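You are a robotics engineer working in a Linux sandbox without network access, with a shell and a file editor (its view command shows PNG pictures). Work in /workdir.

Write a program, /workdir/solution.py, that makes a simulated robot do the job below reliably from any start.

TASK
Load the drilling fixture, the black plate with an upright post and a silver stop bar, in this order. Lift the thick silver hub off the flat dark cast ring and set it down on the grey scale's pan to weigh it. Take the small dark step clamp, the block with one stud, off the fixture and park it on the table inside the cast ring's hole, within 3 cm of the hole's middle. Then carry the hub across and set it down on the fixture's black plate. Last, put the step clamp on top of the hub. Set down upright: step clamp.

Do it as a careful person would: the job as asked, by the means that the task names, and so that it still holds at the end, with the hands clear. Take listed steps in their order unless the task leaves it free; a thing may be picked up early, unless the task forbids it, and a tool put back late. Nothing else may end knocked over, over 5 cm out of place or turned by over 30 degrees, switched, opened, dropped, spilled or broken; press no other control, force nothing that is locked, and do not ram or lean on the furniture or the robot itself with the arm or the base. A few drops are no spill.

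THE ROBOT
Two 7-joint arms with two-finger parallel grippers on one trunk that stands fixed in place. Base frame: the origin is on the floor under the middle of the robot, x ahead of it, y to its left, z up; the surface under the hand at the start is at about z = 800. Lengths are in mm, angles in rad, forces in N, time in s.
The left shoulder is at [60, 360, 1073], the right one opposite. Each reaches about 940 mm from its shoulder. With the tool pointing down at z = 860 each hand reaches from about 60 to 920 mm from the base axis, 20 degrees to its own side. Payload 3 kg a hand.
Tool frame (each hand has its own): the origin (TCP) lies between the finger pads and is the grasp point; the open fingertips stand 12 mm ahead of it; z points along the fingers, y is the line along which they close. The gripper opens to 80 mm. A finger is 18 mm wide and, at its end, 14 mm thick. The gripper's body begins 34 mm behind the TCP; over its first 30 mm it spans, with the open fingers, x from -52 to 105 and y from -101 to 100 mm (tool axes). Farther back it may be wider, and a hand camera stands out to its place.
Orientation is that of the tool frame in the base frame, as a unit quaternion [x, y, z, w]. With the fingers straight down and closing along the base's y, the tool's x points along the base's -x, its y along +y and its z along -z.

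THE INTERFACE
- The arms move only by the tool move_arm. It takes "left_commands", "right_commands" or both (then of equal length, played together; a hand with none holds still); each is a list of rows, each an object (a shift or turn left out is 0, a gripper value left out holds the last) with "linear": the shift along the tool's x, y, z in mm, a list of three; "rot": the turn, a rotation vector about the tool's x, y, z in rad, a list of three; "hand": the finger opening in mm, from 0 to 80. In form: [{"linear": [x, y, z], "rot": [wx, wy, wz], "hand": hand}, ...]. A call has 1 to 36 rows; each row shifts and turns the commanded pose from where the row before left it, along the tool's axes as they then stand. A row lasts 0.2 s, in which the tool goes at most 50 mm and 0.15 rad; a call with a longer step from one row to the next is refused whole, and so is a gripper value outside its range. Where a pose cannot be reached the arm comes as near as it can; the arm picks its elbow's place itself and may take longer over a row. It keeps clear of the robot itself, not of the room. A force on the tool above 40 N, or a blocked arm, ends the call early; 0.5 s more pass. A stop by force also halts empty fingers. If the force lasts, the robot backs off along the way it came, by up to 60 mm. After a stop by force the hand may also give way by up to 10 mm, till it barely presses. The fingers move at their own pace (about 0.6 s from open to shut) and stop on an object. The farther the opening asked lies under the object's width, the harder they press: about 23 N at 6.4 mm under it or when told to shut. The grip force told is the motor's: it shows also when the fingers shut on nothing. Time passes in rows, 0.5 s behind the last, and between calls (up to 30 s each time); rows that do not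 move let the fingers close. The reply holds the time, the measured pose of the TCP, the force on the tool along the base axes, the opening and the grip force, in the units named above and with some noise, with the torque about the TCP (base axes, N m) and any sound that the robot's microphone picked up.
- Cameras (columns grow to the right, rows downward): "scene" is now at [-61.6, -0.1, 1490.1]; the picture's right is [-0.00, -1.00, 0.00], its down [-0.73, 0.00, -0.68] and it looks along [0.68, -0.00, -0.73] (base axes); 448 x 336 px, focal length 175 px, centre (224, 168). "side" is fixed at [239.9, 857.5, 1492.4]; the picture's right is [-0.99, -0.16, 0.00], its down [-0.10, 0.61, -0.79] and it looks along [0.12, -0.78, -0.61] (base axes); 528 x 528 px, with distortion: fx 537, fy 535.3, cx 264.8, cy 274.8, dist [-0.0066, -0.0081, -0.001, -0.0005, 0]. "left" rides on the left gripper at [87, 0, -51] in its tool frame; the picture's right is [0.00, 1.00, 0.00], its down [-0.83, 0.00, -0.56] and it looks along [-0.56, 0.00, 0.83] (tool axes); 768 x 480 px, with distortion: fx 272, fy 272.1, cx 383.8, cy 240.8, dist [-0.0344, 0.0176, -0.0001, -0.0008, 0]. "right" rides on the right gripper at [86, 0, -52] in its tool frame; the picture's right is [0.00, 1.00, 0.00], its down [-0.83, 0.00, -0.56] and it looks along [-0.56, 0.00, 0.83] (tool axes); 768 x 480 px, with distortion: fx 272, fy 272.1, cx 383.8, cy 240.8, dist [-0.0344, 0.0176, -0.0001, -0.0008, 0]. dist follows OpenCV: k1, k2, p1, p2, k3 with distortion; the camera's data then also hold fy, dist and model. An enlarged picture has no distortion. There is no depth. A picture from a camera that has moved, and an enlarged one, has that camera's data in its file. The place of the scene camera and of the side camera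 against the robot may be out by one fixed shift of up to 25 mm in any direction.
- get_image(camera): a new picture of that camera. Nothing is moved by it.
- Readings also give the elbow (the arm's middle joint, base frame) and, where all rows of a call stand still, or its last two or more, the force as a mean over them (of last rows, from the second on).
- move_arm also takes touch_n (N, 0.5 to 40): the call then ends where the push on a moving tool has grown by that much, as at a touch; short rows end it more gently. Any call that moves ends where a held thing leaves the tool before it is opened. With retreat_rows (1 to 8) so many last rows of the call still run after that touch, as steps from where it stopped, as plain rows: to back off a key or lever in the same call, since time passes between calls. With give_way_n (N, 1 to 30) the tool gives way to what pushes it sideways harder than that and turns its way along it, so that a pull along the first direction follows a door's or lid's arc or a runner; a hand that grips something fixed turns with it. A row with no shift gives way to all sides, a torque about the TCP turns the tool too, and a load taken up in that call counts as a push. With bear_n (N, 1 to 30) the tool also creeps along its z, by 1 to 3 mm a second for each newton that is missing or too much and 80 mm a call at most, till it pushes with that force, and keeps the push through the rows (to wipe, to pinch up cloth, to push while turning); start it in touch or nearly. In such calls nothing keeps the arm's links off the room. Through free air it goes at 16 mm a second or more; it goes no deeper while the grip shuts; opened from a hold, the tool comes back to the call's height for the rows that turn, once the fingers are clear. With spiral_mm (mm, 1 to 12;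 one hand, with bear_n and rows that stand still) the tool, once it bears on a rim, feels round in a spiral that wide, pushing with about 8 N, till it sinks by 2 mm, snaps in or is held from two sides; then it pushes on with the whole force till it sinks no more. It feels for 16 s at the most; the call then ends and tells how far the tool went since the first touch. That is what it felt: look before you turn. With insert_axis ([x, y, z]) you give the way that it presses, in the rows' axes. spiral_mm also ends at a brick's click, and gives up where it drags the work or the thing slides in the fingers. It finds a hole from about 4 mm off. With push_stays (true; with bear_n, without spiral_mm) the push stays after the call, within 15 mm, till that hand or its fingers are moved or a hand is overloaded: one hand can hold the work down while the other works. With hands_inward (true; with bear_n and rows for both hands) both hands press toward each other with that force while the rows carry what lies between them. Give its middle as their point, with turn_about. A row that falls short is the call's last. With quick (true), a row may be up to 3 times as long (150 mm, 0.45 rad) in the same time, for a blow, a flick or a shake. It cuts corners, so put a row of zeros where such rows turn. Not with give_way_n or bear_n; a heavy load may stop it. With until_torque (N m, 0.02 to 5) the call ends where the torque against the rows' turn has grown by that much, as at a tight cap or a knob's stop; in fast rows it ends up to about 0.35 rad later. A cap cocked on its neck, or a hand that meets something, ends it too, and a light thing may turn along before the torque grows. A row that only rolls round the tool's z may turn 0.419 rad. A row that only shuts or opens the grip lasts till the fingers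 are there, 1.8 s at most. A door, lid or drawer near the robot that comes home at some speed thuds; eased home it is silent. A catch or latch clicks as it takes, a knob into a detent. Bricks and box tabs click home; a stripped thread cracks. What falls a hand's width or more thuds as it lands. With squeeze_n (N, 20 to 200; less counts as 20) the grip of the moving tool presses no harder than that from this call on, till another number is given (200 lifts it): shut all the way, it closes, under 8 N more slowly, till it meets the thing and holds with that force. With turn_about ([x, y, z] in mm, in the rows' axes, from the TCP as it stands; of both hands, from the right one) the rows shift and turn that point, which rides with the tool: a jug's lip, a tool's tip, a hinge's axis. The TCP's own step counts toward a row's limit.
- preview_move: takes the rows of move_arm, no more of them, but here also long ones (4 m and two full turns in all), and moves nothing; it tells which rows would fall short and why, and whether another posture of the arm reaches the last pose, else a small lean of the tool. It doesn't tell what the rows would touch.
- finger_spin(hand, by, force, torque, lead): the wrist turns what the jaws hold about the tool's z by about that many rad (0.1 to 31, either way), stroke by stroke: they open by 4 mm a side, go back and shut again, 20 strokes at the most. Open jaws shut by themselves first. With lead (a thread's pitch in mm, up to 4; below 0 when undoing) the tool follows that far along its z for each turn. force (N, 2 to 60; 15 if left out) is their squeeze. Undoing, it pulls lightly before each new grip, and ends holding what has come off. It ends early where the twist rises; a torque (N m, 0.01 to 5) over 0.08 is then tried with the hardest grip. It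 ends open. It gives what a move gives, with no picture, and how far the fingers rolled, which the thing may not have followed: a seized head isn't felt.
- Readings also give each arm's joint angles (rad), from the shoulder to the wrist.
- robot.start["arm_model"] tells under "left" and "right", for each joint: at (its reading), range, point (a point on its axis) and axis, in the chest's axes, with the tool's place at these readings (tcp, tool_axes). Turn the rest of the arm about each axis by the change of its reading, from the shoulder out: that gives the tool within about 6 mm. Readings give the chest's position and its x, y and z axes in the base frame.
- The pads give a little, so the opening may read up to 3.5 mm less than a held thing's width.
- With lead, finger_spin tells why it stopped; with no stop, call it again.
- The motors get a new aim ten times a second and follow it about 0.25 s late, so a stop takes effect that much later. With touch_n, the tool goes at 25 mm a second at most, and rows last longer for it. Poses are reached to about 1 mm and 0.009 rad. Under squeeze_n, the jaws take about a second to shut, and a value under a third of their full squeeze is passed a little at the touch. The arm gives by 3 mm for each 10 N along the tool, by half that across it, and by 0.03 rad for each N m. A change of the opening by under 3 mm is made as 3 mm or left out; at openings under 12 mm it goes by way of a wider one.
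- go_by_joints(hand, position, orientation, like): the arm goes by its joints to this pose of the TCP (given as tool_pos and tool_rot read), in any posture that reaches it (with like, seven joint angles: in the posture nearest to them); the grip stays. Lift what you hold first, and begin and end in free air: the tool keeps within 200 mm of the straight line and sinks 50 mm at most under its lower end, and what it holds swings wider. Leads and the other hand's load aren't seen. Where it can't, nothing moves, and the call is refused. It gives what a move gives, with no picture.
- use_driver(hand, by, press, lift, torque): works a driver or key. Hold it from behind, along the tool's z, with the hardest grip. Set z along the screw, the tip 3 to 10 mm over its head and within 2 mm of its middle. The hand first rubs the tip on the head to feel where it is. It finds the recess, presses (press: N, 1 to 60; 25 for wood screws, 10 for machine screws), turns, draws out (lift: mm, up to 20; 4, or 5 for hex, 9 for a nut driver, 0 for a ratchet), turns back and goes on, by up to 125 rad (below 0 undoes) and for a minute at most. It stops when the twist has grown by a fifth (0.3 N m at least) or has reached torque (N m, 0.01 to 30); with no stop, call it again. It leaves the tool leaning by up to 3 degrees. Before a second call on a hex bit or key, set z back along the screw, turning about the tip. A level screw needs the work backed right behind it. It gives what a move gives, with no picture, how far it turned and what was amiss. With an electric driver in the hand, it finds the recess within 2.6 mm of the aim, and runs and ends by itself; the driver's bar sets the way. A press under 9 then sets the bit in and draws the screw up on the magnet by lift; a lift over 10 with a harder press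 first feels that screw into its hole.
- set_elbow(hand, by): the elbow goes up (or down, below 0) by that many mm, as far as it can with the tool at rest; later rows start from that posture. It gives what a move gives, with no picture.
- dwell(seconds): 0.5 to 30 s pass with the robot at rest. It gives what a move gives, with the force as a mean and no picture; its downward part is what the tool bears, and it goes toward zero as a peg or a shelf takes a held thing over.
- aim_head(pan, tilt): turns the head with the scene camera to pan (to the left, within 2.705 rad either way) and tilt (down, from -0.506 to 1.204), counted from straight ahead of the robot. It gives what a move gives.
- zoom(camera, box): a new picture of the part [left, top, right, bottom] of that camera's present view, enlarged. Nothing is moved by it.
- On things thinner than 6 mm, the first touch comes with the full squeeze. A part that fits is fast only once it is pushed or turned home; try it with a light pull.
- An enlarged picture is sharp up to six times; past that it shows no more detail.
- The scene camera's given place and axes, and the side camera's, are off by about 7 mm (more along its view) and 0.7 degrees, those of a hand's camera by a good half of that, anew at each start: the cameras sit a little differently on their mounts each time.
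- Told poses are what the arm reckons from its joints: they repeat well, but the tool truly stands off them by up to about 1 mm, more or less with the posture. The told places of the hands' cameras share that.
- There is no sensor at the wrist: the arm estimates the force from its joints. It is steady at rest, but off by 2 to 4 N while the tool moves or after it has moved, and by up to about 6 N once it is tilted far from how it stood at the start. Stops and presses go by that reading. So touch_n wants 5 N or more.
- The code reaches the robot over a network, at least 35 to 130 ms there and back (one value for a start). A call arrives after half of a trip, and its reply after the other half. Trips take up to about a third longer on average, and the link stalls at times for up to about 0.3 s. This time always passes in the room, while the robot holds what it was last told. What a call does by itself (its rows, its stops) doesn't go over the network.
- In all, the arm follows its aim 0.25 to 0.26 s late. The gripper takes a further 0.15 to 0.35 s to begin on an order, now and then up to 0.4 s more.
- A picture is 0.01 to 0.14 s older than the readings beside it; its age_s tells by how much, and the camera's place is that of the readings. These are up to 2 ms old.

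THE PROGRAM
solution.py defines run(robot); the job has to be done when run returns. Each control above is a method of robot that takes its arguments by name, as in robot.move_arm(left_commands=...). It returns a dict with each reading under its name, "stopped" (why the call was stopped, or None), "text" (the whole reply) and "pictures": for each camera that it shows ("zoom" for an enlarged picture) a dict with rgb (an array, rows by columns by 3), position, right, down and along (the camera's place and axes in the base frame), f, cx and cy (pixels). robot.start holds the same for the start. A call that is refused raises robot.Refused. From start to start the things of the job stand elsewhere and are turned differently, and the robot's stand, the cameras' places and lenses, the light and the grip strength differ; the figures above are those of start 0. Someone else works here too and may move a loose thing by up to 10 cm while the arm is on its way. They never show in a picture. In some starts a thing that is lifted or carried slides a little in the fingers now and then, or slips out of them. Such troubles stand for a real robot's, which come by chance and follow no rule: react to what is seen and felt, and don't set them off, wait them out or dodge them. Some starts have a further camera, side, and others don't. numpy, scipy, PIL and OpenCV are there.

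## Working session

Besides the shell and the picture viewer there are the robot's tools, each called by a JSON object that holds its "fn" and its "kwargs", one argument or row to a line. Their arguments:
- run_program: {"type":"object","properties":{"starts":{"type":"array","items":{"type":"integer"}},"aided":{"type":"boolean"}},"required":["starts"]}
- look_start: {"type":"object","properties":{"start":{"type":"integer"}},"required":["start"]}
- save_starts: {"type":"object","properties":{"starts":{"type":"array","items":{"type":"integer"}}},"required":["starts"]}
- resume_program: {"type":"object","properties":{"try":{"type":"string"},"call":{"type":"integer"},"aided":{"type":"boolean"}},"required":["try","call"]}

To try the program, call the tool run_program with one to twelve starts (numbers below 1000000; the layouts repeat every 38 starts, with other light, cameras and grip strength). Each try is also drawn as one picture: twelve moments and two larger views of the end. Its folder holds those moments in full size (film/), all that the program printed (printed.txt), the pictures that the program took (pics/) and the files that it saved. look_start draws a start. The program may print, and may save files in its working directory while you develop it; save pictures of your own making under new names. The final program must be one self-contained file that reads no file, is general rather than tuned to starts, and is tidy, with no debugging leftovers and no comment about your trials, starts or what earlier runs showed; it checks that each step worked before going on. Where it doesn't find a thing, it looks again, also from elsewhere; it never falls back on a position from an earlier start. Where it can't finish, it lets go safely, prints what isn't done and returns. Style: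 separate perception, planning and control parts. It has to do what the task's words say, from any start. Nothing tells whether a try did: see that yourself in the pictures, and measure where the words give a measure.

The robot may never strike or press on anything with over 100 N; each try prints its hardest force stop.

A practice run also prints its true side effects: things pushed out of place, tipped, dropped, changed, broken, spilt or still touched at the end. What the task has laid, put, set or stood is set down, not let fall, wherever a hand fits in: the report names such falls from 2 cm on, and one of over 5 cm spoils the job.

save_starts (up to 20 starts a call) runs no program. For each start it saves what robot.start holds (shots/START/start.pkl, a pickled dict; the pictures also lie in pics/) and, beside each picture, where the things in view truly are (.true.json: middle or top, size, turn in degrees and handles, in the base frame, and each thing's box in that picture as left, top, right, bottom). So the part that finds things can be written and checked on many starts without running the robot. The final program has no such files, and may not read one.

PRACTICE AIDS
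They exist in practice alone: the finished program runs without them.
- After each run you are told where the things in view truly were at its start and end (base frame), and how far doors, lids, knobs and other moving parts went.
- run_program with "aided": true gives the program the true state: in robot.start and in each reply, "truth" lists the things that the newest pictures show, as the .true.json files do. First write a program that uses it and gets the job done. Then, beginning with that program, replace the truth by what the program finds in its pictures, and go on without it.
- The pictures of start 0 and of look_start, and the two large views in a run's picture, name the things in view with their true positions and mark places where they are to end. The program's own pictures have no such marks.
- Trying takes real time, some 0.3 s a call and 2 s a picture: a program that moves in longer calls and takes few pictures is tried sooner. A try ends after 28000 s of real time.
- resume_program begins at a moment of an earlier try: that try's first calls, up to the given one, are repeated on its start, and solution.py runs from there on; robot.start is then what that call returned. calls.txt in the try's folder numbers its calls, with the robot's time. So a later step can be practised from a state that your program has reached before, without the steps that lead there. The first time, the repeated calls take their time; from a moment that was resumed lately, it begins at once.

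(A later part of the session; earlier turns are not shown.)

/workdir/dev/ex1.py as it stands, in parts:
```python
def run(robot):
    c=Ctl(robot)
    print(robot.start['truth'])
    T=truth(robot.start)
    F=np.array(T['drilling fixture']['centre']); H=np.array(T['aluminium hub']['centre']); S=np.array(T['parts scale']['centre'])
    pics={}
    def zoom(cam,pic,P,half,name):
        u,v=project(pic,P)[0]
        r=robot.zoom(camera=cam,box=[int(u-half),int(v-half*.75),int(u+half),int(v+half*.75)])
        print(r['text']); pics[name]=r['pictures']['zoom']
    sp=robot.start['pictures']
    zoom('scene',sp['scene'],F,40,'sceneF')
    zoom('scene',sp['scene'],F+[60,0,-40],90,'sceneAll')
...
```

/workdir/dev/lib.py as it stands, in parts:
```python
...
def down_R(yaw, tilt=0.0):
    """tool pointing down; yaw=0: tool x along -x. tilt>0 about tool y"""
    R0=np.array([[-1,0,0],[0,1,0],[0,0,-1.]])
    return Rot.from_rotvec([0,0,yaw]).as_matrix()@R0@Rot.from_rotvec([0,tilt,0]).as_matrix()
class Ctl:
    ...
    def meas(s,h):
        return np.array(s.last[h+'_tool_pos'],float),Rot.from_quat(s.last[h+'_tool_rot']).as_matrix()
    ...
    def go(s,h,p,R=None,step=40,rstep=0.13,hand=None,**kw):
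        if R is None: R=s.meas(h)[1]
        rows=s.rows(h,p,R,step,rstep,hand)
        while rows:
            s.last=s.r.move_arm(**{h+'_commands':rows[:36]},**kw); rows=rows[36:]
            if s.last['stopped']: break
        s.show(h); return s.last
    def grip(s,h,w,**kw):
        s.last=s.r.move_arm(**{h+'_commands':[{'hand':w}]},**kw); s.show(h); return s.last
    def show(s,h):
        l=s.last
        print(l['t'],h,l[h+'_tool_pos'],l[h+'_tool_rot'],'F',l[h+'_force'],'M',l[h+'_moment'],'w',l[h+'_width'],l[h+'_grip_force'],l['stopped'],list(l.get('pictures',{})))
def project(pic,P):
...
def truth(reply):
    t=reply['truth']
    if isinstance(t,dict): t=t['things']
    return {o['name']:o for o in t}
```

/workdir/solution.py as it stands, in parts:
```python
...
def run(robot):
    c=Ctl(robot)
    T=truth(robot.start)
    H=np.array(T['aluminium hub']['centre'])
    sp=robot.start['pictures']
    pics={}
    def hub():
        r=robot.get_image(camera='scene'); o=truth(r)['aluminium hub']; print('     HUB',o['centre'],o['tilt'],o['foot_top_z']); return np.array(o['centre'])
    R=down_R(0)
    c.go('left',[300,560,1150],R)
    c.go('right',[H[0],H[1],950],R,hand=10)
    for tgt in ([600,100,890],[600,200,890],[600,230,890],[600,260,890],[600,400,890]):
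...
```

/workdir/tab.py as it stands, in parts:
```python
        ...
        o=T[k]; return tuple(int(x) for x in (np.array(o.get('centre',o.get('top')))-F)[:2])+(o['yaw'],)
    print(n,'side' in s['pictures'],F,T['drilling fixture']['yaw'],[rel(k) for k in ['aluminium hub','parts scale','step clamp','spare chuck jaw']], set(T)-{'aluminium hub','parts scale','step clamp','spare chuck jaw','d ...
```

View /workdir/m1.png

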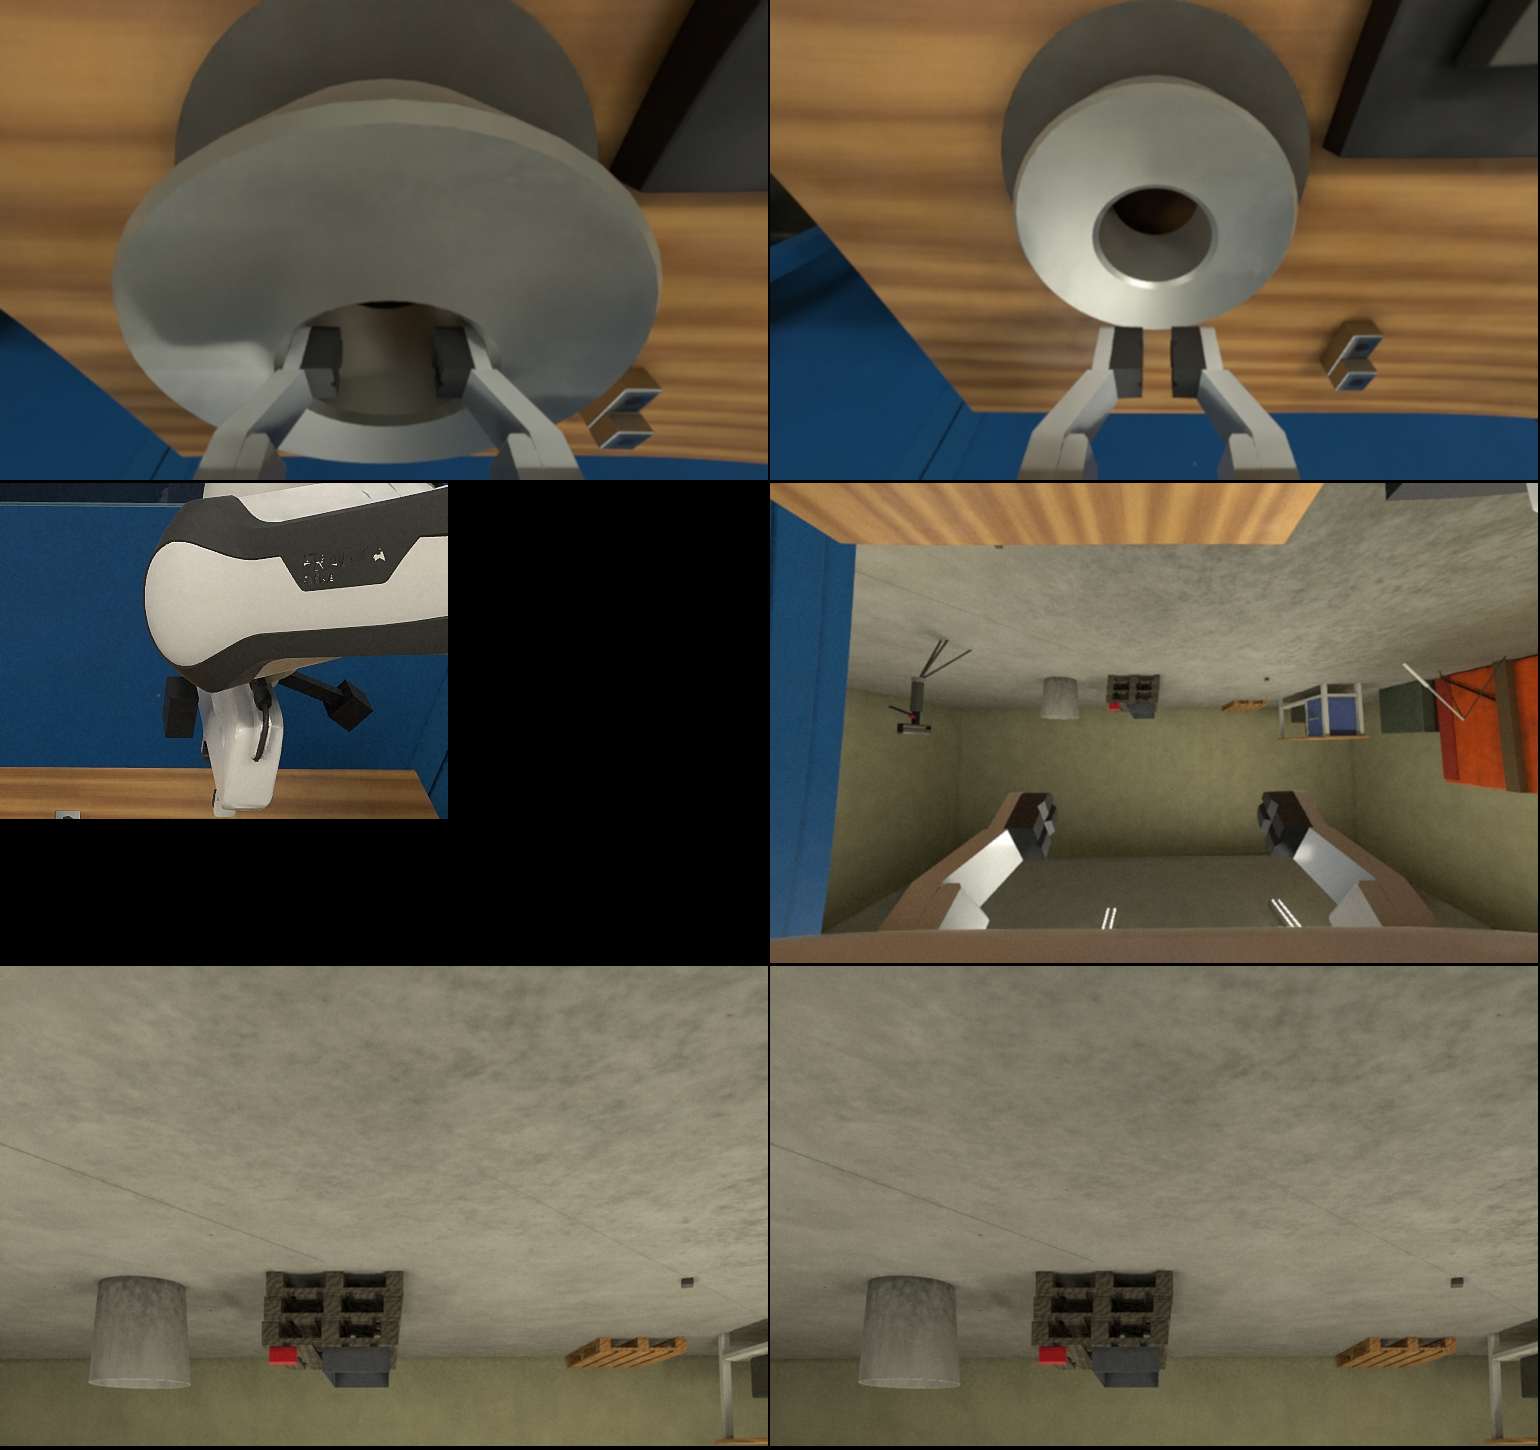

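```bash
cd /workdir; cat > dev/ex4.py <<'E'
SH={'left':np.array([60,360.]),'right':np.array([60,-360.])}
def run(robot):
    c=Ctl(robot); data=[]
    prev={}
    def watch(r):
        if 'truth' not in r: return
        for k,o in truth(r).items():
            if 'centre' in o and 'button' not in k:
                v=(o['centre'],o['yaw'],o['tilt'])
                if k in prev and (np.linalg.norm(np.subtract(v[0],prev[k][0]))>1.5 or abs(v[1]-prev[k][1])>2 or abs(v[2]-prev[k][2])>1): print('      >>',k,v)
                prev[k]=v
    show0=c.show
    def show(h):
        show0(h); watch(c.last)
    c.show=show
    def pic(cam,tag,box=None):
        r=robot.get_image(camera=cam) if box is None else robot.zoom(camera=cam,box=box)
        p=r['pictures'][cam if box is None else 'zoom']; watch(r)
        data.append(dict(cam=cam,tag=tag,pic=p,truth=dict(prev),seen=list(truth(r)),tool={h:c.meas(h) for h in SH},width={h:c.last[h+'_width'] for h in SH}))
        return p
    P=lambda k:np.array(prev[k][0],float)
    HUB,CL,FX,SC,RG='aluminium hub','step clamp','drilling fixture','parts scale','cast ring blank'
    def park(h):
        p,_=c.meas(h)
        if p[2]<1040: c.go(h,[p[0],p[1],1050])
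        c.go(h,[380,500 if h=='left' else -500,1180],down_R(0))
    watch(robot.start)
    park('left');park('right')
    c.last=robot.aim_head(pan=0,tilt=0.86)
    sp=pic('scene','full')
    def zoom(tag,Q,half):
        u,v=project(sp,Q)[0]; half=half*sp['f']/180
        return pic('scene',tag,[int(u-half),int(v-half*.75),int(u+half),int(v+half*.75)])
    zoom('all',P(FX)+[70,0,-50],95)
    def dist(h,q): return np.linalg.norm(q[:2]-SH[h])
    def look(h,q,tag,yaw,tilt,height):
        R=down_R(yaw,tilt); d=R@np.array([-0.56,0,0.83]); cam=q-d*height/abs(d[2])
        c.go(h,cam-R@np.array([87,0,-51]),R); pic(h,tag)
    def move_hub(h,dest,zs,via,tag,yaw=0):
        R=down_R(yaw)
        p=P(HUB); c.go(h,[p[0],p[1],1000],R,hand=10)
        for k in range(3):
            p=P(HUB); c.go(h,[p[0],p[1],p[2]+30+75],R,hand=10); pic(h,tag+'_pre')
            if np.linalg.norm(P(HUB)-p)<3: break
        c.go(h,[p[0],p[1],p[2]+30+18],R)
        c.go(h,[p[0],p[1],p[2]+30-4.5],R,step=10,touch_n=10)
        c.grip(h,80)
        z=836+55.5
        c.go(h,[p[0],p[1],z+8],R,step=5); pic(h,tag+'_hold')
        for q in via+[dest]:
            c.go(h,[q[0],q[1],z],R,step=20)
            if c.last[h+'_force'][2]>-12: print('LOST'); pic(h,'lost'); return False
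        c.go(h,[dest[0],dest[1],z],R,step=20)
        pic(h,tag+'_over'); zoom(tag+'_over',dest,45)
        c.go(h,[dest[0],dest[1],zs+55.5-12],R,step=3,touch_n=20)
        c.grip(h,10)
        c.go(h,[dest[0],dest[1],zs+135],R); pic(h,tag+'_post')
        c.go(h,[dest[0],dest[1],1000],R)
        return True
    def move_clamp(h,dest,zs,zc,tag):
        R=down_R(np.pi/2)
        p=P(CL); c.go(h,[p[0],p[1],1020],R,hand=64)
        for k in range(3):
            p=P(CL); R=down_R(np.radians(prev[CL][1])); c.go(h,[p[0],p[1],p[2]+85],R); pic(h,tag+'_pre')
            if np.linalg.norm(P(CL)-p)<3: break
        c.go(h,[p[0],p[1],p[2]+20],R)
        c.go(h,[p[0],p[1],p[2]-25+18.5],R,step=10,touch_n=10)
        c.grip(h,0)
        c.go(h,[p[0],p[1],zc+18.5],R,step=10); pic(h,tag+'_hold')
        c.go(h,[dest[0],dest[1],zc+18.5],R,step=20)
        if c.last[h+'_width']<30: print('LOST'); pic(h,'lost'); return False
        c.go(h,[dest[0],dest[1],zc+18.5],R,step=20)
        pic(h,tag+'_over'); zoom(tag+'_over',dest,45)
        c.go(h,[dest[0],dest[1],zs+18.5+8],R,step=10)
        c.go(h,[dest[0],dest[1],zs+18.5-5],R,step=2,touch_n=8)
        c.grip(h,58)
        c.go(h,[dest[0],dest[1],zs+110],R); pic(h,tag+'_post')
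        c.go(h,[dest[0],dest[1],1020],R)
        return True
    def job():
        pan=lambda:P(SC)+[-18,0,9]
        h=min(SH,key=lambda h:max(dist(h,P(HUB)),dist(h,pan())))
        relay=max(dist(h,P(HUB)),dist(h,pan()))>790
        if relay: h='right'
        print('HAND',h,relay)
        F=P(FX); mid=np.array([F[0]+175,F[1],800])
        cal=[(0,0.5,260),(1.5,0.3,220),(-1.2,0.3,220)]
        for a in cal: look(h,np.array([F[0]+30,F[1]-(100 if h=='right' else 0),840]),'cal',*a)
        c.go(h,c.meas(h)[0]+[0,0,30],down_R(0))
        if relay:
            mid[1]=0
            if not move_hub(h,mid,800,[],'hub0'): return
            park(h); h='left'
            if not move_hub(h,pan(),818,[],'hub1'): return
        elif not move_hub(h,pan(),818,[mid+[0,-100,0],mid+[-10,80,0]],'hub1'): return
        g='right' if dist('right',P(RG))<dist('left',P(RG))+100 else 'left'
        if g!=h: park(h)
        zoom('ring',P(RG),45)
        if not move_clamp(g,P(RG),800,840,'clamp1'): return
        dest=P(FX)+[23,-20,-45]
        h=min(SH,key=lambda h:max(dist(h,P(HUB)),dist(h,dest)))
        if g!=h: park(g)
        if not move_hub(h,dest,825,[dest+[30,100,0],dest+[20,0,0]],'hub2',-0.15): return
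        if g!=h: park(h)
        if not move_clamp(g,P(HUB),885,897,'clamp2'): return
        park(g)
        zoom('end',P(FX)+[70,0,-50],95); zoom('endF',P(FX),45)
        print('DONE')
    try: job()
    finally: pickle.dump(data,open('data.pkl','wb'))
E
cat dev/lib.py dev/ex4.py > solution.py
```

```text
(no output)
```

{"fn": "run_program", "kwargs": {
  "starts": [0,3,5,7],
  "aided": true
}}

```text
start 0: the program ran to its end; ended at 166 s after 95 calls; force stops 0; side effects: none; picture: runs/006_start0/film.png
truly, at the start (base frame, mm): aluminium hub middle [508.0, -255.0, 846.0], turned 90.0 degrees; parts scale pan top [460.0, 205.0, 818.0], turned 90.0 degrees; step clamp middle [408.0, -55.0, 850.0], turned 90.0 degrees; long wooden table top [600.0, -25.0, 800.0], turned 90.0 degrees; drilling fixture middle [398.0, -25.0, 870.0], turned 90.0 degrees; parts scale tare button middle [564.0, 260.0, 819.0], slid to -0.0 (shut 0.0, open 2.0); parts scale middle [478.0, 205.0, 809.0], turned 90.0 degrees; cast ring blank middle [508.0, -255.0, 808.0], turned 90.0 degrees; spare chuck jaw middle [708.0, -25.0, 820.0], turned 90.0 degrees
truly, at the end (base frame, mm): aluminium hub middle [421.0, -46.0, 855.0], turned 90.0 degrees; parts scale pan top [460.0, 205.0, 818.0], turned 90.0 degrees; step clamp middle [421.0, -45.0, 910.0], turned 90.0 degrees; long wooden table top [600.0, -25.0, 800.0], turned 90.0 degrees; drilling fixture middle [398.0, -25.0, 870.0], turned 90.0 degrees
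truly, parts that move: parts scale tare button slides from 0 (shut) to 2 (open) mm: -0 at the start, -0 to -0 on the way, -0 at the end
w 9.5 0.1 None []
135.7 left [421.0, -44.6, 1049.4] [0.077, 0.997, -0.001, -0.002] F [1.7, -1.9, 2.2] M [0.1, 0.17, -0.04] w 9.5 0.0 None []
140.0 left [378.0, 498.6, 1181.5] [-0.003, 1.0, 0.0, 0.002] F [1.5, -0.3, 1.2] M [-0.04, 0.15, 0.05] w 9.5 0.1 None []
143.2 right [508.4, -254.6, 1020.6] [0.709, -0.705, -0.002, 0.001] F [0.0, -0.1, -0.2] M [-0.09, -0.06, 0.03] w 63.8 0.0 None []
144.4 right [509.3, -254.9, 910.6] [-0.704, 0.71, -0.001, 0.002] F [0.5, 0.9, 0.4] M [-0.19, 0.13, 0.17] w 63.8 0.0 None []
145.4 right [509.5, -255.8, 844.1] [-0.707, 0.707, 0.003, -0.002] F [0.2, -1.3, -0.4] M [0.05, 0.06, 0.09] w 63.8 0.1 None []
147.0 right [509.3, -254.9, 818.3] [0.707, -0.707, 0.0, -0.001] F [1.4, -0.4, 0.4] M [0.01, 0.17, -0.05] w 63.8 0.0 None []
148.7 right [509.2, -254.9, 818.3] [0.707, -0.707, 0.0, -0.001] F [1.4, -0.5, 0.5] M [-0.08, 0.17, -0.11] w 39.8 22.7 None []
151.2 right [508.5, -254.8, 915.7] [0.707, -0.707, 0.0, -0.001] F [0.7, -0.4, -5.0] M [-0.03, 0.08, 0.03] w 39.8 22.6 None []
      >> step clamp ([509.0, -255.0, 922.0], 90.0, 0)
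154.3 right [420.7, -45.3, 914.4] [0.707, -0.707, 0.0, 0.0] F [0.1, -1.0, -5.5] M [0.15, 0.02, 0.1] w 39.8 22.9 None []
      >> step clamp ([421.0, -46.0, 921.0], 90.0, 0)
155.2 right [421.1, -47.0, 916.1] [0.707, -0.707, 0.004, 0.003] F [0.3, -0.6, -4.9] M [0.09, 0.06, 0.07] w 39.8 22.8 None []
156.2 right [421.0, -46.0, 911.3] [0.707, -0.707, 0.001, 0.0] F [-0.8, -0.3, -4.8] M [0.03, -0.06, 0.04] w 39.8 22.9 None []
      >> step clamp ([421.0, -46.0, 918.0], 90.0, 0)
158.2 right [421.0, -45.1, 903.2] [-0.707, 0.707, 0.003, 0.004] F [-0.7, 0.1, -3.2] M [0.01, -0.01, 0.1] w 39.8 22.9 stopped in row 7 (right hand): the force on the tool changed by as much as was asked; the commanded pose now lies on the row's line, as far along as the tool got []
      >> step clamp ([421.0, -45.0, 910.0], 90.0, 0)
159.2 right [421.2, -45.1, 903.4] [-0.707, 0.707, 0.003, 0.004] F [-0.4, 0.5, 0.2] M [-0.05, 0.03, 0.11] w 58.0 0.2 None []
160.4 right [421.1, -45.9, 995.6] [-0.707, 0.707, 0.001, -0.003] F [1.7, 0.0, -0.5] M [-0.06, 0.14, 0.05] w 58.0 0.0 None []
161.2 right [421.3, -46.0, 1019.5] [0.708, -0.707, 0.0, -0.002] F [0.7, 0.2, -1.3] M [-0.03, 0.1, 0.03] w 58.0 0.1 None []
162.0 right [421.2, -46.0, 1050.1] [-0.707, 0.707, 0.0, 0.002] F [0.0, 1.3, -0.7] M [-0.14, 0.1, 0.05] w 58.0 0.0 None []
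165.9 right [380.9, -498.8, 1182.2] [0.0, 1.0, -0.001, 0.0] F [-0.4, 0.4, 0.5] M [-0.15, -0.02, 0.05] w 58.0 0.1 None []
DONE

start 3: the program ran to its end; ended at 171 s after 97 calls; force stops 0; side effects: none; picture: runs/006_start3/film.png
truly, at the start (base frame, mm): aluminium hub middle [600.0, -153.0, 846.0], turned 90.0 degrees; parts scale pan top [552.0, 307.0, 818.0], turned 90.0 degrees; step clamp middle [500.0, 47.0, 850.0], turned 90.0 degrees; long wooden table top [650.0, 25.0, 800.0], turned 90.0 degrees; drilling fixture middle [490.0, 77.0, 870.0], turned 90.0 degrees; cast ring blank middle [600.0, -153.0, 808.0], turned 90.0 degrees; parts scale middle [570.0, 307.0, 809.0], turned 90.0 degrees; parts scale tare button middle [656.0, 362.0, 819.0], slid to -0.0 (shut 0.0, open 2.0); spare chuck jaw middle [800.0, 77.0, 820.0], turned 90.0 degrees
truly, at the end (base frame, mm): aluminium hub middle [513.0, 57.0, 855.0], turned 90.0 degrees; parts scale pan top [552.0, 307.0, 818.0], turned 90.0 degrees; step clamp middle [514.0, 56.0, 910.0], turned 90.0 degrees; long wooden table top [650.0, 25.0, 800.0], turned 90.0 degrees; drilling fixture middle [490.0, 77.0, 870.0], turned 90.0 degrees
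truly, parts that move: parts scale tare button slides from 0 (shut) to 2 (open) mm: -0 at the start, -0 to -0 on the way, -0 at the end
 0.0 None []
140.6 left [512.0, 57.3, 1049.8] [0.075, 0.997, -0.002, -0.001] F [0.9, -1.3, 0.3] M [0.01, 0.19, -0.02] w 9.4 0.1 None []
143.6 left [378.6, 499.2, 1181.1] [0.002, 1.0, 0.002, 0.005] F [1.1, -0.8, 0.2] M [-0.11, 0.04, -0.03] w 9.4 0.1 None []
147.6 right [601.2, -155.5, 1019.6] [-0.705, 0.709, 0.0, 0.0] F [-0.3, 1.5, 1.3] M [0.02, -0.09, 0.03] w 63.9 0.0 None []
149.5 right [600.7, -152.6, 908.7] [0.708, -0.706, -0.001, 0.002] F [-0.6, -0.3, 1.3] M [0.01, -0.15, -0.04] w 63.9 0.0 None []
150.6 right [601.5, -153.0, 845.4] [0.708, -0.706, 0.0, 0.002] F [-1.2, 0.3, 1.6] M [0.1, -0.07, -0.09] w 63.9 0.0 None []
152.3 right [600.9, -152.9, 818.0] [-0.705, 0.709, -0.003, 0.001] F [0.4, 0.2, 2.7] M [0.1, 0.06, 0.14] w 63.9 0.1 None []
154.0 right [600.8, -152.6, 818.2] [-0.705, 0.709, -0.001, 0.003] F [0.7, 0.9, 2.4] M [-0.08, -0.05, 0.14] w 39.9 32.0 None []
156.6 right [601.5, -152.9, 914.5] [0.708, -0.706, 0.0, 0.001] F [-0.6, 0.3, -4.4] M [-0.01, -0.13, -0.07] w 39.9 32.4 None []
      >> step clamp ([602.0, -154.0, 921.0], 90.0, 0)
159.7 right [512.5, 57.2, 916.4] [0.708, -0.706, 0.001, 0.001] F [-0.2, -1.1, -3.9] M [0.07, -0.11, 0.14] w 39.9 31.5 None []
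      >> step clamp ([513.0, 57.0, 923.0], 90.0, 0)
160.5 right [513.6, 57.3, 915.7] [0.708, -0.706, 0.001, 0.001] F [-0.8, -0.4, -3.8] M [0.06, -0.2, 0.16] w 39.9 32.4 None []
161.5 right [512.6, 57.0, 911.6] [-0.705, 0.71, 0.002, 0.002] F [-1.2, 0.8, -2.6] M [-0.06, -0.14, -0.05] w 39.9 31.9 None []
      >> step clamp ([513.0, 56.0, 918.0], 90.0, 0)
163.7 right [513.2, 57.0, 903.2] [0.708, -0.706, -0.002, -0.003] F [0.0, 0.4, -1.1] M [-0.07, -0.02, 0.03] w 39.9 31.7 stopped in row 7 (right hand): the force on the tool changed by as much as was asked; the commanded pose now lies on the row's line, as far along as the tool got []
      >> step clamp ([514.0, 56.0, 910.0], 90.0, 0)
164.7 right [513.3, 57.1, 903.4] [0.708, -0.706, -0.002, -0.003] F [0.3, 0.2, 1.9] M [-0.04, 0.01, 0.05] w 57.9 0.0 None []
165.9 right [512.8, 56.8, 994.7] [0.708, -0.706, 0.001, 0.001] F [0.9, -0.1, 1.0] M [0.24, 0.09, 0.15] w 57.9 0.0 None []
166.8 right [513.0, 56.9, 1019.7] [-0.705, 0.709, -0.001, -0.002] F [0.3, -0.6, 0.8] M [0.3, -0.02, 0.04] w 57.9 0.0 None []
167.6 right [513.5, 57.2, 1050.3] [-0.705, 0.709, 0.0, -0.001] F [-0.2, 0.9, 0.8] M [-0.05, 0.0, 0.04] w 57.9 0.0 None []
171.2 right [379.9, -500.3, 1180.5] [-0.001, 1.0, 0.0, 0.002] F [-0.4, -0.2, 1.3] M [0.07, -0.03, -0.05] w 57.9 0.1 None []
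DONE

start 5: the program ran to its end; ended at 174 s after 114 calls; force stops 0; side effects: none; picture: runs/006_start5/film.png
truly, at the start (base frame, mm): aluminium hub middle [650.0, -237.0, 846.0], turned 90.0 degrees; parts scale pan top [602.0, 223.0, 818.0], turned 90.0 degrees; step clamp middle [550.0, -37.0, 850.0], turned 90.0 degrees; long wooden table top [700.0, 75.0, 800.0], turned 90.0 degrees; drilling fixture middle [540.0, -7.0, 870.0], turned 90.0 degrees; parts scale middle [620.0, 223.0, 809.0], turned 90.0 degrees; parts scale tare button middle [706.0, 278.0, 819.0], slid to -0.0 (shut 0.0, open 2.0)
truly, at the end (base frame, mm): aluminium hub middle [564.0, -28.0, 855.0], turned 91.0 degrees; parts scale pan top [602.0, 223.0, 818.0], turned 90.0 degrees; step clamp middle [564.0, -27.0, 910.0], turned 90.0 degrees; long wooden table top [700.0, 75.0, 800.0], turned 90.0 degrees; drilling fixture middle [540.0, -7.0, 870.0], turned 90.0 degrees
truly, parts that move: parts scale tare button slides from 0 (shut) to 2 (open) mm: -0 at the start, -0 to -0 on the way, -0 at the end
 [562.2, -26.3, 1051.0] [0.076, 0.997, -0.001, 0.0] F [0.4, 0.0, -0.2] M [-0.03, 0.1, -0.16] w 9.1 0.0 None []
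148.8 left [379.6, 498.4, 1178.9] [0.001, 1.0, 0.0, -0.001] F [1.0, 2.2, 1.0] M [-0.46, 0.26, 0.01] w 9.1 0.0 None []
151.9 right [651.1, -239.3, 1020.7] [-0.707, 0.708, 0.001, -0.002] F [-0.6, 2.3, -3.4] M [-0.32, -0.07, 0.04] w 64.0 0.1 None []
153.1 right [651.6, -237.8, 909.8] [-0.705, 0.709, -0.003, 0.002] F [-1.3, 1.1, -1.1] M [-0.05, -0.18, 0.06] w 64.0 0.0 None []
154.2 right [649.3, -237.9, 845.8] [0.708, -0.706, -0.001, 0.001] F [-0.4, 1.7, -0.6] M [-0.2, 0.01, 0.04] w 64.0 0.1 None []
155.8 right [650.2, -238.0, 817.7] [0.708, -0.706, -0.001, 0.001] F [1.2, 1.8, -2.3] M [-0.22, 0.14, 0.02] w 64.0 0.0 None []
157.5 right [650.2, -238.0, 817.9] [0.708, -0.706, 0.0, -0.001] F [1.4, 2.0, -1.8] M [-0.2, 0.26, -0.02] w 39.9 43.0 None []
160.1 right [650.1, -238.3, 915.7] [-0.705, 0.709, 0.0, -0.001] F [-0.9, 0.1, -6.9] M [0.0, -0.09, 0.05] w 39.9 43.2 None []
      >> step clamp ([650.0, -238.0, 923.0], 90.0, 0)
163.1 right [563.2, -28.7, 915.0] [-0.707, 0.707, 0.002, 0.0] F [-1.4, 1.6, -8.0] M [-0.1, -0.13, -0.01] w 39.9 43.2 None []
      >> step clamp ([563.0, -28.0, 915.0], 90.0, 1)
163.9 right [564.0, -27.3, 915.8] [0.708, -0.707, -0.002, -0.002] F [-0.8, 2.4, -8.0] M [-0.22, -0.04, -0.01] w 39.9 43.1 None []
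      >> step clamp ([564.0, -27.0, 916.0], 90.0, 1)
164.8 right [564.7, -27.9, 912.0] [0.708, -0.706, 0.005, -0.001] F [-1.5, 3.3, -6.2] M [-0.37, -0.03, 0.01] w 39.9 43.3 None []
      >> step clamp ([564.0, -27.0, 912.0], 90.0, 2)
166.2 right [564.2, -27.7, 910.9] [0.708, -0.706, 0.003, -0.001] F [-1.4, 2.3, -5.8] M [-0.23, -0.03, 0.03] w 39.9 42.9 stopped in row 4 (right hand): the force on the tool changed by as much as was asked; the commanded pose now lies on the row's line, as far along as the tool got []
167.2 right [564.4, -27.8, 911.2] [0.708, -0.706, 0.004, -0.001] F [-0.7, 1.9, -1.2] M [-0.18, 0.06, 0.02] w 57.7 0.1 None []
168.4 right [564.0, -28.3, 994.6] [0.708, -0.706, 0.001, 0.002] F [1.1, 2.3, -1.3] M [-0.15, 0.19, 0.08] w 57.7 0.1 None []
169.2 right [564.0, -28.4, 1019.4] [-0.705, 0.71, 0.003, 0.001] F [-0.2, 1.0, -2.3] M [-0.15, -0.02, 0.03] w 57.7 0.0 None []
170.0 right [564.2, -28.3, 1049.8] [-0.705, 0.71, 0.003, 0.001] F [0.9, 0.4, -2.7] M [-0.08, 0.09, 0.03] w 57.7 0.0 None []
173.4 right [381.0, -500.6, 1180.8] [-0.002, 1.0, -0.001, -0.002] F [2.0, 0.5, -3.2] M [-0.05, 0.28, 0.02] w 57.7 0.0 None []
DONE

start 7: the program ran to its end; ended at 135 s after 91 calls; force stops 0; side effects: none; picture: runs/006_start7/film.png
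truly, at the start (base frame, mm): aluminium hub middle [550.0, -407.0, 846.0], turned 90.0 degrees; parts scale pan top [502.0, 53.0, 818.0], turned 90.0 degrees; step clamp middle [450.0, -207.0, 850.0], turned 90.0 degrees; long wooden table top [600.0, -25.0, 800.0], turned 90.0 degrees; drilling fixture middle [440.0, -177.0, 870.0], turned 90.0 degrees; parts scale middle [520.0, 53.0, 809.0], turned 90.0 degrees; parts scale tare button middle [606.0, 108.0, 819.0], slid to -0.0 (shut 0.0, open 2.0); cast ring blank middle [550.0, -407.0, 808.0], turned 90.0 degrees
truly, at the end (base frame, mm): aluminium hub middle [463.0, -197.0, 855.0], turned 90.0 degrees; parts scale pan top [502.0, 53.0, 818.0], turned 90.0 degrees; step clamp middle [463.0, -198.0, 910.0], turned 90.0 degrees; long wooden table top [600.0, -25.0, 800.0], turned 90.0 degrees; drilling fixture middle [440.0, -177.0, 870.0], turned 90.0 degrees; cast ring blank middle [550.0, -407.0, 808.0], turned 90.0 degrees
truly, parts that move: parts scale tare button slides from 0 (shut) to 2 (open) mm: -0 at the start, -0 to -0 on the way, -0 at the end
, -0.001] F [2.6, -0.3, 0.8] M [0.0, 0.33, 0.03] w 9.6 0.0 None []
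108.5 right [462.7, -196.3, 1000.5] [0.075, 0.997, 0.002, -0.001] F [1.6, 1.0, 0.8] M [-0.04, 0.07, 0.07] w 9.6 0.1 None []
111.9 right [550.1, -407.9, 1020.1] [0.708, -0.707, 0.001, -0.001] F [0.1, 0.5, 0.0] M [-0.07, 0.1, 0.18] w 64.1 0.0 None []
113.0 right [550.1, -407.1, 911.2] [-0.706, 0.708, 0.0, 0.0] F [1.0, 0.1, 0.9] M [0.07, 0.01, 0.08] w 64.1 0.0 None []
114.2 right [550.3, -407.8, 844.5] [-0.706, 0.708, -0.001, -0.001] F [2.0, 0.4, -0.2] M [-0.09, 0.29, 0.04] w 64.1 0.0 None []
115.8 right [549.4, -406.6, 818.2] [0.709, -0.705, 0.001, 0.0] F [3.0, -0.7, 1.0] M [0.18, 0.44, 0.15] w 64.1 0.0 None []
117.8 right [549.4, -406.7, 818.3] [0.709, -0.705, 0.001, 0.0] F [2.8, -0.7, 0.8] M [0.31, 0.43, 0.16] w 39.9 41.9 None []
120.3 right [550.1, -406.8, 914.6] [-0.706, 0.708, -0.001, -0.001] F [0.8, -0.7, -3.4] M [0.03, 0.06, -0.06] w 39.9 42.0 None []
      >> step clamp ([550.0, -407.0, 921.0], 90.0, 0)
123.5 right [463.2, -196.8, 917.1] [0.707, -0.707, -0.002, 0.001] F [1.8, -0.4, -3.8] M [0.15, 0.13, 0.05] w 39.9 42.6 None []
      >> step clamp ([463.0, -197.0, 924.0], 90.0, 0)
124.3 right [462.6, -196.2, 915.1] [0.707, -0.707, -0.002, 0.001] F [1.5, 0.1, -2.9] M [0.02, 0.08, 0.2] w 39.9 41.9 None []
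      >> step clamp ([463.0, -197.0, 922.0], 90.0, 0)
125.3 right [462.8, -197.6, 912.1] [-0.707, 0.707, -0.001, 0.002] F [0.6, 0.5, -5.0] M [0.0, 0.12, 0.21] w 39.9 42.1 None []
      >> step clamp ([463.0, -198.0, 919.0], 90.0, 0)
127.3 right [463.1, -197.0, 903.5] [-0.707, 0.707, -0.001, 0.002] F [0.5, 1.3, -1.1] M [0.06, 0.08, 0.06] w 39.9 42.1 stopped in row 7 (right hand): the force on the tool changed by as much as was asked; the commanded pose now lies on the row's line, as far along as the tool got []
      >> step clamp ([463.0, -198.0, 910.0], 90.0, 0)
128.5 right [463.1, -197.0, 903.6] [-0.707, 0.707, -0.001, 0.002] F [0.5, 0.6, 1.2] M [-0.06, -0.03, 0.13] w 57.9 0.1 None []
129.7 right [462.8, -197.3, 994.8] [0.707, -0.707, 0.001, 0.003] F [0.4, -0.3, 0.2] M [0.05, 0.17, -0.05] w 57.9 0.1 None []
130.8 right [463.6, -196.4, 1020.6] [0.708, -0.706, -0.001, -0.001] F [1.2, 1.3, 0.3] M [-0.19, 0.11, 0.03] w 57.9 0.1 None []
131.6 right [463.5, -196.7, 1049.4] [0.707, -0.707, -0.001, -0.001] F [1.5, 0.5, -0.6] M [-0.09, 0.22, 0.05] w 57.9 0.1 None []
134.8 right [379.7, -500.1, 1180.0] [0.002, 1.0, 0.001, 0.002] F [1.6, 0.9, 0.9] M [-0.12, 0.26, -0.01] w 57.9 0.0 None []
DONE
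```

```bash
cd /workdir; cat > dev/ev.py <<'E'
import sys,re,ast
# compact list of object-in-hand offsets and of events
for d in sys.argv[1:]:
    import os
    f=d+'/log.txt' if os.path.exists(d+'/log.txt') else d+'/printed.txt'
    print('==',d); pos=None; out=[]
    for l in open(f):
        m=re.match(r'([\d.]+) (left|right) (\[.*?\]).* F (\[.*?\]).* w ([\d.]+) ([\d.]+) (.*)',l)
        if m:
            t=m[1];pos=ast.literal_eval(m[3]);F=ast.literal_eval(m[4]);w=float(m[5])
            if not m[7].startswith('None') and 'changed by as much' not in m[7]: out.append('\n  STOP %s %s\n'%(t,m[7][:90]))
            continue
        m=re.match(r'\s+>> (.*) \((\[.*\]), (.*), (.*)\)',l)
        if m and pos:
            c=ast.literal_eval(m[2]); rel=[round(a-b) for a,b in zip(c,pos)]
            s='%s%s t%s'%(m[1].split()[-1],rel,m[4])
            norm=(m[1].endswith('hub') and abs(rel[2]+26)<=1.5 or m[1].endswith('clamp') and abs(rel[2]-6.5)<=1.5) and abs(rel[0])<3 and abs(rel[1])<3 and int(m[4])<3
            if not norm: out.append('%s:%s at%s yaw%s w%s;'%(t,s,[int(x) for x in c],m[3],w))
        elif not m: out.append(l.strip()+';')
    print(' '.join(out))
E
python3 dev/ev.py runs/006_start*; 
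sed -i 's/^def run(robot):/def run(robot):\n    import sys; so=sys.stdout; sys.stdout=open("log.txt","w")/; s/    finally: pickle.dump(data,open(.data.pkl.,.wb.))/    finally: pickle.dump(data,open("data.pkl","wb")); sys.stdout.close(); sys.stdout=so/' dev/ex4.py; cat dev/lib.py dev/ex4.py > solution.py; tail -3 solution.py
```

```text
== runs/006_start0
HAND right False; DONE;
== runs/006_start3
HAND left False; DONE;
== runs/006_start5
HAND right True; 163.1:clamp[0, 1, 0] t1 at[563, -28, 915] yaw90.0 w39.9; 163.9:clamp[0, 0, 0] t1 at[564, -27, 916] yaw90.0 w39.9; 164.8:clamp[-1, 1, 0] t2 at[564, -27, 912] yaw90.0 w39.9; DONE;
== runs/006_start7
HAND right False; DONE;
        print('DONE')
    try: job()
    finally: pickle.dump(data,open("data.pkl","wb")); sys.stdout.close(); sys.stdout=so
```

{"fn": "run_program", "kwargs": {
  "starts": [1,2,4,6,8,9,10,11],
  "aided": true
}}

```text
start 1: the program ran to its end; ended at 165 s after 95 calls; force stops 0; side effects: none; picture: runs/007_start1/film.png
truly, at the start (base frame, mm): aluminium hub middle [600.0, -347.0, 846.0], turned 90.0 degrees; parts scale pan top [552.0, 113.0, 818.0], turned 90.0 degrees; step clamp middle [500.0, -147.0, 850.0], turned 90.0 degrees; long wooden table top [650.0, 75.0, 800.0], turned 90.0 degrees; drilling fixture middle [490.0, -117.0, 870.0], turned 90.0 degrees; parts scale middle [570.0, 113.0, 809.0], turned 90.0 degrees; parts scale tare button middle [656.0, 168.0, 819.0], slid to -0.0 (shut 0.0, open 2.0); cast ring blank middle [600.0, -347.0, 808.0], turned 90.0 degrees; spare chuck jaw middle [800.0, -117.0, 820.0], turned 90.0 degrees
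truly, at the end (base frame, mm): aluminium hub middle [514.0, -137.0, 855.0], turned 91.0 degrees; parts scale pan top [552.0, 113.0, 818.0], turned 90.0 degrees; step clamp middle [515.0, -136.0, 910.0], turned 89.0 degrees; long wooden table top [650.0, 75.0, 800.0], turned 90.0 degrees; drilling fixture middle [490.0, -117.0, 870.0], turned 90.0 degrees
truly, parts that move: parts scale tare button slides from 0 (shut) to 2 (open) mm: -0 at the start, -0 to -0 on the way, -0 at the end

start 2: the program ran to its end; ended at 75 s after 46 calls; force stops 3, the hardest at 50 N; side effects: table fixture is still touched; picture: runs/007_start2/film.png
truly, at the start (base frame, mm): aluminium hub middle [600.0, -367.0, 846.0], turned 90.0 degrees; parts scale pan top [552.0, 93.0, 818.0], turned 90.0 degrees; step clamp middle [500.0, -167.0, 850.0], turned 90.0 degrees; long wooden table top [650.0, -25.0, 800.0], turned 90.0 degrees; drilling fixture middle [490.0, -137.0, 870.0], turned 90.0 degrees; parts scale middle [570.0, 93.0, 809.0], turned 90.0 degrees; parts scale tare button middle [656.0, 148.0, 819.0], slid to -0.0 (shut 0.0, open 2.0); cast ring blank middle [600.0, -367.0, 808.0], turned 90.0 degrees; spare chuck jaw middle [800.0, -137.0, 820.0], turned 90.0 degrees
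truly, at the end (base frame, mm): aluminium hub middle [553.0, 94.0, 848.0], turned 90.0 degrees; parts scale pan top [552.0, 93.0, 818.0], turned 90.0 degrees; step clamp middle [505.0, -95.0, 850.0], turned 90.0 degrees; long wooden table top [650.0, -25.0, 800.0], turned 90.0 degrees; drilling fixture middle [490.0, -137.0, 870.0], turned 90.0 degrees; parts scale middle [570.0, 93.0, 809.0], turned 90.0 degrees; cast ring blank middle [600.0, -367.0, 808.0], turned 90.0 degrees; parts scale tare button middle [656.0, 148.0, 819.0], slid to -0.0 (shut 0.0, open 2.0); spare chuck jaw middle [800.0, -137.0, 820.0], turned 90.0 degrees
truly, parts that move: parts scale tare button slides from 0 (shut) to 2 (open) mm: -0 at the start, -0 to -0 on the way, -0 at the end

start 4: the program ran to its end; ended at 129 s after 91 calls; force stops 0; side effects: none; picture: runs/007_start4/film.png
truly, at the start (base frame, mm): aluminium hub middle [550.0, -409.0, 846.0], turned 90.0 degrees; parts scale pan top [502.0, 51.0, 818.0], turned 90.0 degrees; step clamp middle [450.0, -209.0, 850.0], turned 90.0 degrees; long wooden table top [600.0, -25.0, 800.0], turned 90.0 degrees; drilling fixture middle [440.0, -179.0, 870.0], turned 90.0 degrees; parts scale middle [520.0, 51.0, 809.0], turned 90.0 degrees; cast ring blank middle [550.0, -409.0, 808.0], turned 90.0 degrees; parts scale tare button middle [606.0, 106.0, 819.0], slid to -0.0 (shut 0.0, open 2.0)
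truly, at the end (base frame, mm): aluminium hub middle [464.0, -199.0, 855.0], turned 91.0 degrees; parts scale pan top [502.0, 51.0, 818.0], turned 90.0 degrees; step clamp middle [464.0, -198.0, 910.0], turned 90.0 degrees; long wooden table top [600.0, -25.0, 800.0], turned 90.0 degrees; drilling fixture middle [440.0, -179.0, 870.0], turned 90.0 degrees; cast ring blank middle [550.0, -409.0, 808.0], turned 90.0 degrees
truly, parts that move: parts scale tare button slides from 0 (shut) to 2 (open) mm: -0 at the start, -0 to -0 on the way, -0 at the end

start 6: the program ran to its end; ended at 149 s after 97 calls; force stops 0; side effects: none; picture: runs/007_start6/film.png
truly, at the start (base frame, mm): aluminium hub middle [550.0, -63.0, 846.0], turned 90.0 degrees; parts scale pan top [502.0, 397.0, 818.0], turned 90.0 degrees; step clamp middle [450.0, 137.0, 850.0], turned 90.0 degrees; long wooden table top [600.0, 25.0, 800.0], turned 90.0 degrees; drilling fixture middle [440.0, 167.0, 870.0], turned 90.0 degrees; parts scale middle [520.0, 397.0, 809.0], turned 90.0 degrees; cast ring blank middle [550.0, -63.0, 808.0], turned 90.0 degrees; parts scale tare button middle [606.0, 452.0, 819.0], slid to -0.0 (shut 0.0, open 2.0); spare chuck jaw middle [750.0, 167.0, 820.0], turned 90.0 degrees
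truly, at the end (base frame, mm): aluminium hub middle [464.0, 147.0, 855.0], turned 91.0 degrees; parts scale pan top [502.0, 397.0, 818.0], turned 90.0 degrees; step clamp middle [464.0, 147.0, 910.0], turned 90.0 degrees; long wooden table top [600.0, 25.0, 800.0], turned 90.0 degrees; drilling fixture middle [440.0, 167.0, 870.0], turned 90.0 degrees; parts scale middle [520.0, 397.0, 809.0], turned 90.0 degrees; parts scale tare button middle [606.0, 452.0, 819.0], slid to -0.0 (shut 0.0, open 2.0)
truly, parts that move: parts scale tare button slides from 0 (shut) to 2 (open) mm: -0 at the start, -0 to -0 on the way, -0 at the end

start 8: the program ran to its end; ended at 67 s after 46 calls; force stops 3, the hardest at 41 N; side effects: table fixture is still touched; picture: runs/007_start8/film.png
truly, at the start (base frame, mm): aluminium hub middle [600.0, -218.0, 846.0], turned 90.0 degrees; parts scale pan top [552.0, 242.0, 818.0], turned 90.0 degrees; step clamp middle [500.0, -18.0, 850.0], turned 90.0 degrees; long wooden table top [650.0, -25.0, 800.0], turned 90.0 degrees; drilling fixture middle [490.0, 12.0, 870.0], turned 90.0 degrees; parts scale middle [570.0, 242.0, 809.0], turned 90.0 degrees; parts scale tare button middle [656.0, 297.0, 819.0], slid to -0.0 (shut 0.0, open 2.0); cast ring blank middle [600.0, -218.0, 808.0], turned 90.0 degrees; spare chuck jaw middle [800.0, 12.0, 820.0], turned 90.0 degrees
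truly, at the end (base frame, mm): aluminium hub middle [552.0, 243.0, 848.0], turned 90.0 degrees; parts scale pan top [552.0, 242.0, 818.0], turned 90.0 degrees; step clamp middle [484.0, 89.0, 850.0], turned 88.0 degrees; long wooden table top [650.0, -25.0, 800.0], turned 90.0 degrees; drilling fixture middle [487.0, 30.0, 870.0], turned 87.0 degrees; parts scale middle [570.0, 242.0, 809.0], turned 90.0 degrees; parts scale tare button middle [656.0, 297.0, 819.0], slid to -0.0 (shut 0.0, open 2.0); cast ring blank middle [600.0, -218.0, 808.0], turned 90.0 degrees; spare chuck jaw middle [800.0, 12.0, 820.0], turned 90.0 degrees
truly, parts that move: parts scale tare button slides from 0 (shut) to 2 (open) mm: -0 at the start, -0 to -0 on the way, -0 at the end

start 9: the program ran to its end; ended at 202 s after 97 calls; force stops 0; side effects: none; picture: runs/007_start9/film.png
truly, at the start (base frame, mm): aluminium hub middle [550.0, -161.0, 846.0], turned 90.0 degrees; parts scale pan top [502.0, 299.0, 818.0], turned 90.0 degrees; step clamp middle [450.0, 39.0, 850.0], turned 90.0 degrees; long wooden table top [600.0, -25.0, 800.0], turned 90.0 degrees; drilling fixture middle [440.0, 69.0, 870.0], turned 90.0 degrees; cast ring blank middle [550.0, -161.0, 808.0], turned 90.0 degrees; parts scale middle [520.0, 299.0, 809.0], turned 90.0 degrees; parts scale tare button middle [606.0, 354.0, 819.0], slid to -0.0 (shut 0.0, open 2.0); spare chuck jaw middle [750.0, 69.0, 820.0], turned 90.0 degrees
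truly, at the end (base frame, mm): aluminium hub middle [464.0, 48.0, 855.0], turned 91.0 degrees; parts scale pan top [502.0, 299.0, 818.0], turned 90.0 degrees; step clamp middle [465.0, 48.0, 910.0], turned 90.0 degrees; long wooden table top [600.0, -25.0, 800.0], turned 90.0 degrees; drilling fixture middle [440.0, 69.0, 870.0], turned 90.0 degrees; parts scale middle [520.0, 299.0, 809.0], turned 90.0 degrees
truly, parts that move: parts scale tare button slides from 0 (shut) to 2 (open) mm: -0 at the start, -0 to -0 on the way, -0 at the end

start 10: the program ran to its end; ended at 72 s after 48 calls; force stops 2, the hardest at 51 N; side effects: none; picture: runs/007_start10/film.png
truly, at the start (base frame, mm): aluminium hub middle [550.0, -55.0, 846.0], turned 90.0 degrees; parts scale pan top [502.0, 405.0, 818.0], turned 90.0 degrees; step clamp middle [450.0, 145.0, 850.0], turned 90.0 degrees; long wooden table top [600.0, 75.0, 800.0], turned 90.0 degrees; drilling fixture middle [440.0, 175.0, 870.0], turned 90.0 degrees; parts scale middle [520.0, 405.0, 809.0], turned 90.0 degrees; parts scale tare button middle [606.0, 460.0, 819.0], slid to -0.0 (shut 0.0, open 2.0); cast ring blank middle [550.0, -55.0, 808.0], turned 90.0 degrees
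truly, at the end (base frame, mm): aluminium hub middle [502.0, 405.0, 848.0], turned 90.0 degrees; parts scale pan top [502.0, 405.0, 818.0], turned 90.0 degrees; step clamp middle [492.0, 209.0, 850.0], turned 87.0 degrees; long wooden table top [600.0, 75.0, 800.0], turned 90.0 degrees; drilling fixture middle [440.0, 175.0, 870.0], turned 90.0 degrees; cast ring blank middle [550.0, -55.0, 808.0], turned 90.0 degrees; spare chuck jaw middle [750.0, 175.0, 820.0], turned 90.0 degrees; parts scale middle [520.0, 405.0, 809.0], turned 90.0 degrees; parts scale tare button middle [606.0, 460.0, 819.0], slid to -0.0 (shut 0.0, open 2.0)
truly, parts that move: parts scale tare button slides from 0 (shut) to 2 (open) mm: -0 at the start, -0 to -0 on the way, -0 at the end

start 11: the program ran to its end; ended at 171 s after 97 calls; force stops 0; side effects: none; picture: runs/007_start11/film.png
truly, at the start (base frame, mm): aluminium hub middle [550.0, -137.0, 846.0], turned 90.0 degrees; parts scale pan top [502.0, 323.0, 818.0], turned 90.0 degrees; step clamp middle [450.0, 63.0, 850.0], turned 90.0 degrees; long wooden table top [600.0, 25.0, 800.0], turned 90.0 degrees; drilling fixture middle [440.0, 93.0, 870.0], turned 90.0 degrees; cast ring blank middle [550.0, -137.0, 808.0], turned 90.0 degrees; parts scale middle [520.0, 323.0, 809.0], turned 90.0 degrees; parts scale tare button middle [606.0, 378.0, 819.0], slid to -0.0 (shut 0.0, open 2.0); spare chuck jaw middle [750.0, 93.0, 820.0], turned 90.0 degrees
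truly, at the end (base frame, mm): aluminium hub middle [465.0, 73.0, 855.0], turned 91.0 degrees; parts scale pan top [502.0, 323.0, 818.0], turned 90.0 degrees; step clamp middle [465.0, 73.0, 910.0], turned 90.0 degrees; long wooden table top [600.0, 25.0, 800.0], turned 90.0 degrees; drilling fixture middle [440.0, 93.0, 870.0], turned 90.0 degrees; parts scale middle [520.0, 323.0, 809.0], turned 90.0 degrees; parts scale tare button middle [606.0, 378.0, 819.0], slid to -0.0 (shut 0.0, open 2.0)
truly, parts that move: parts scale tare button slides from 0 (shut) to 2 (open) mm: -0 at the start, -0 to -0 on the way, -0 at the end
```

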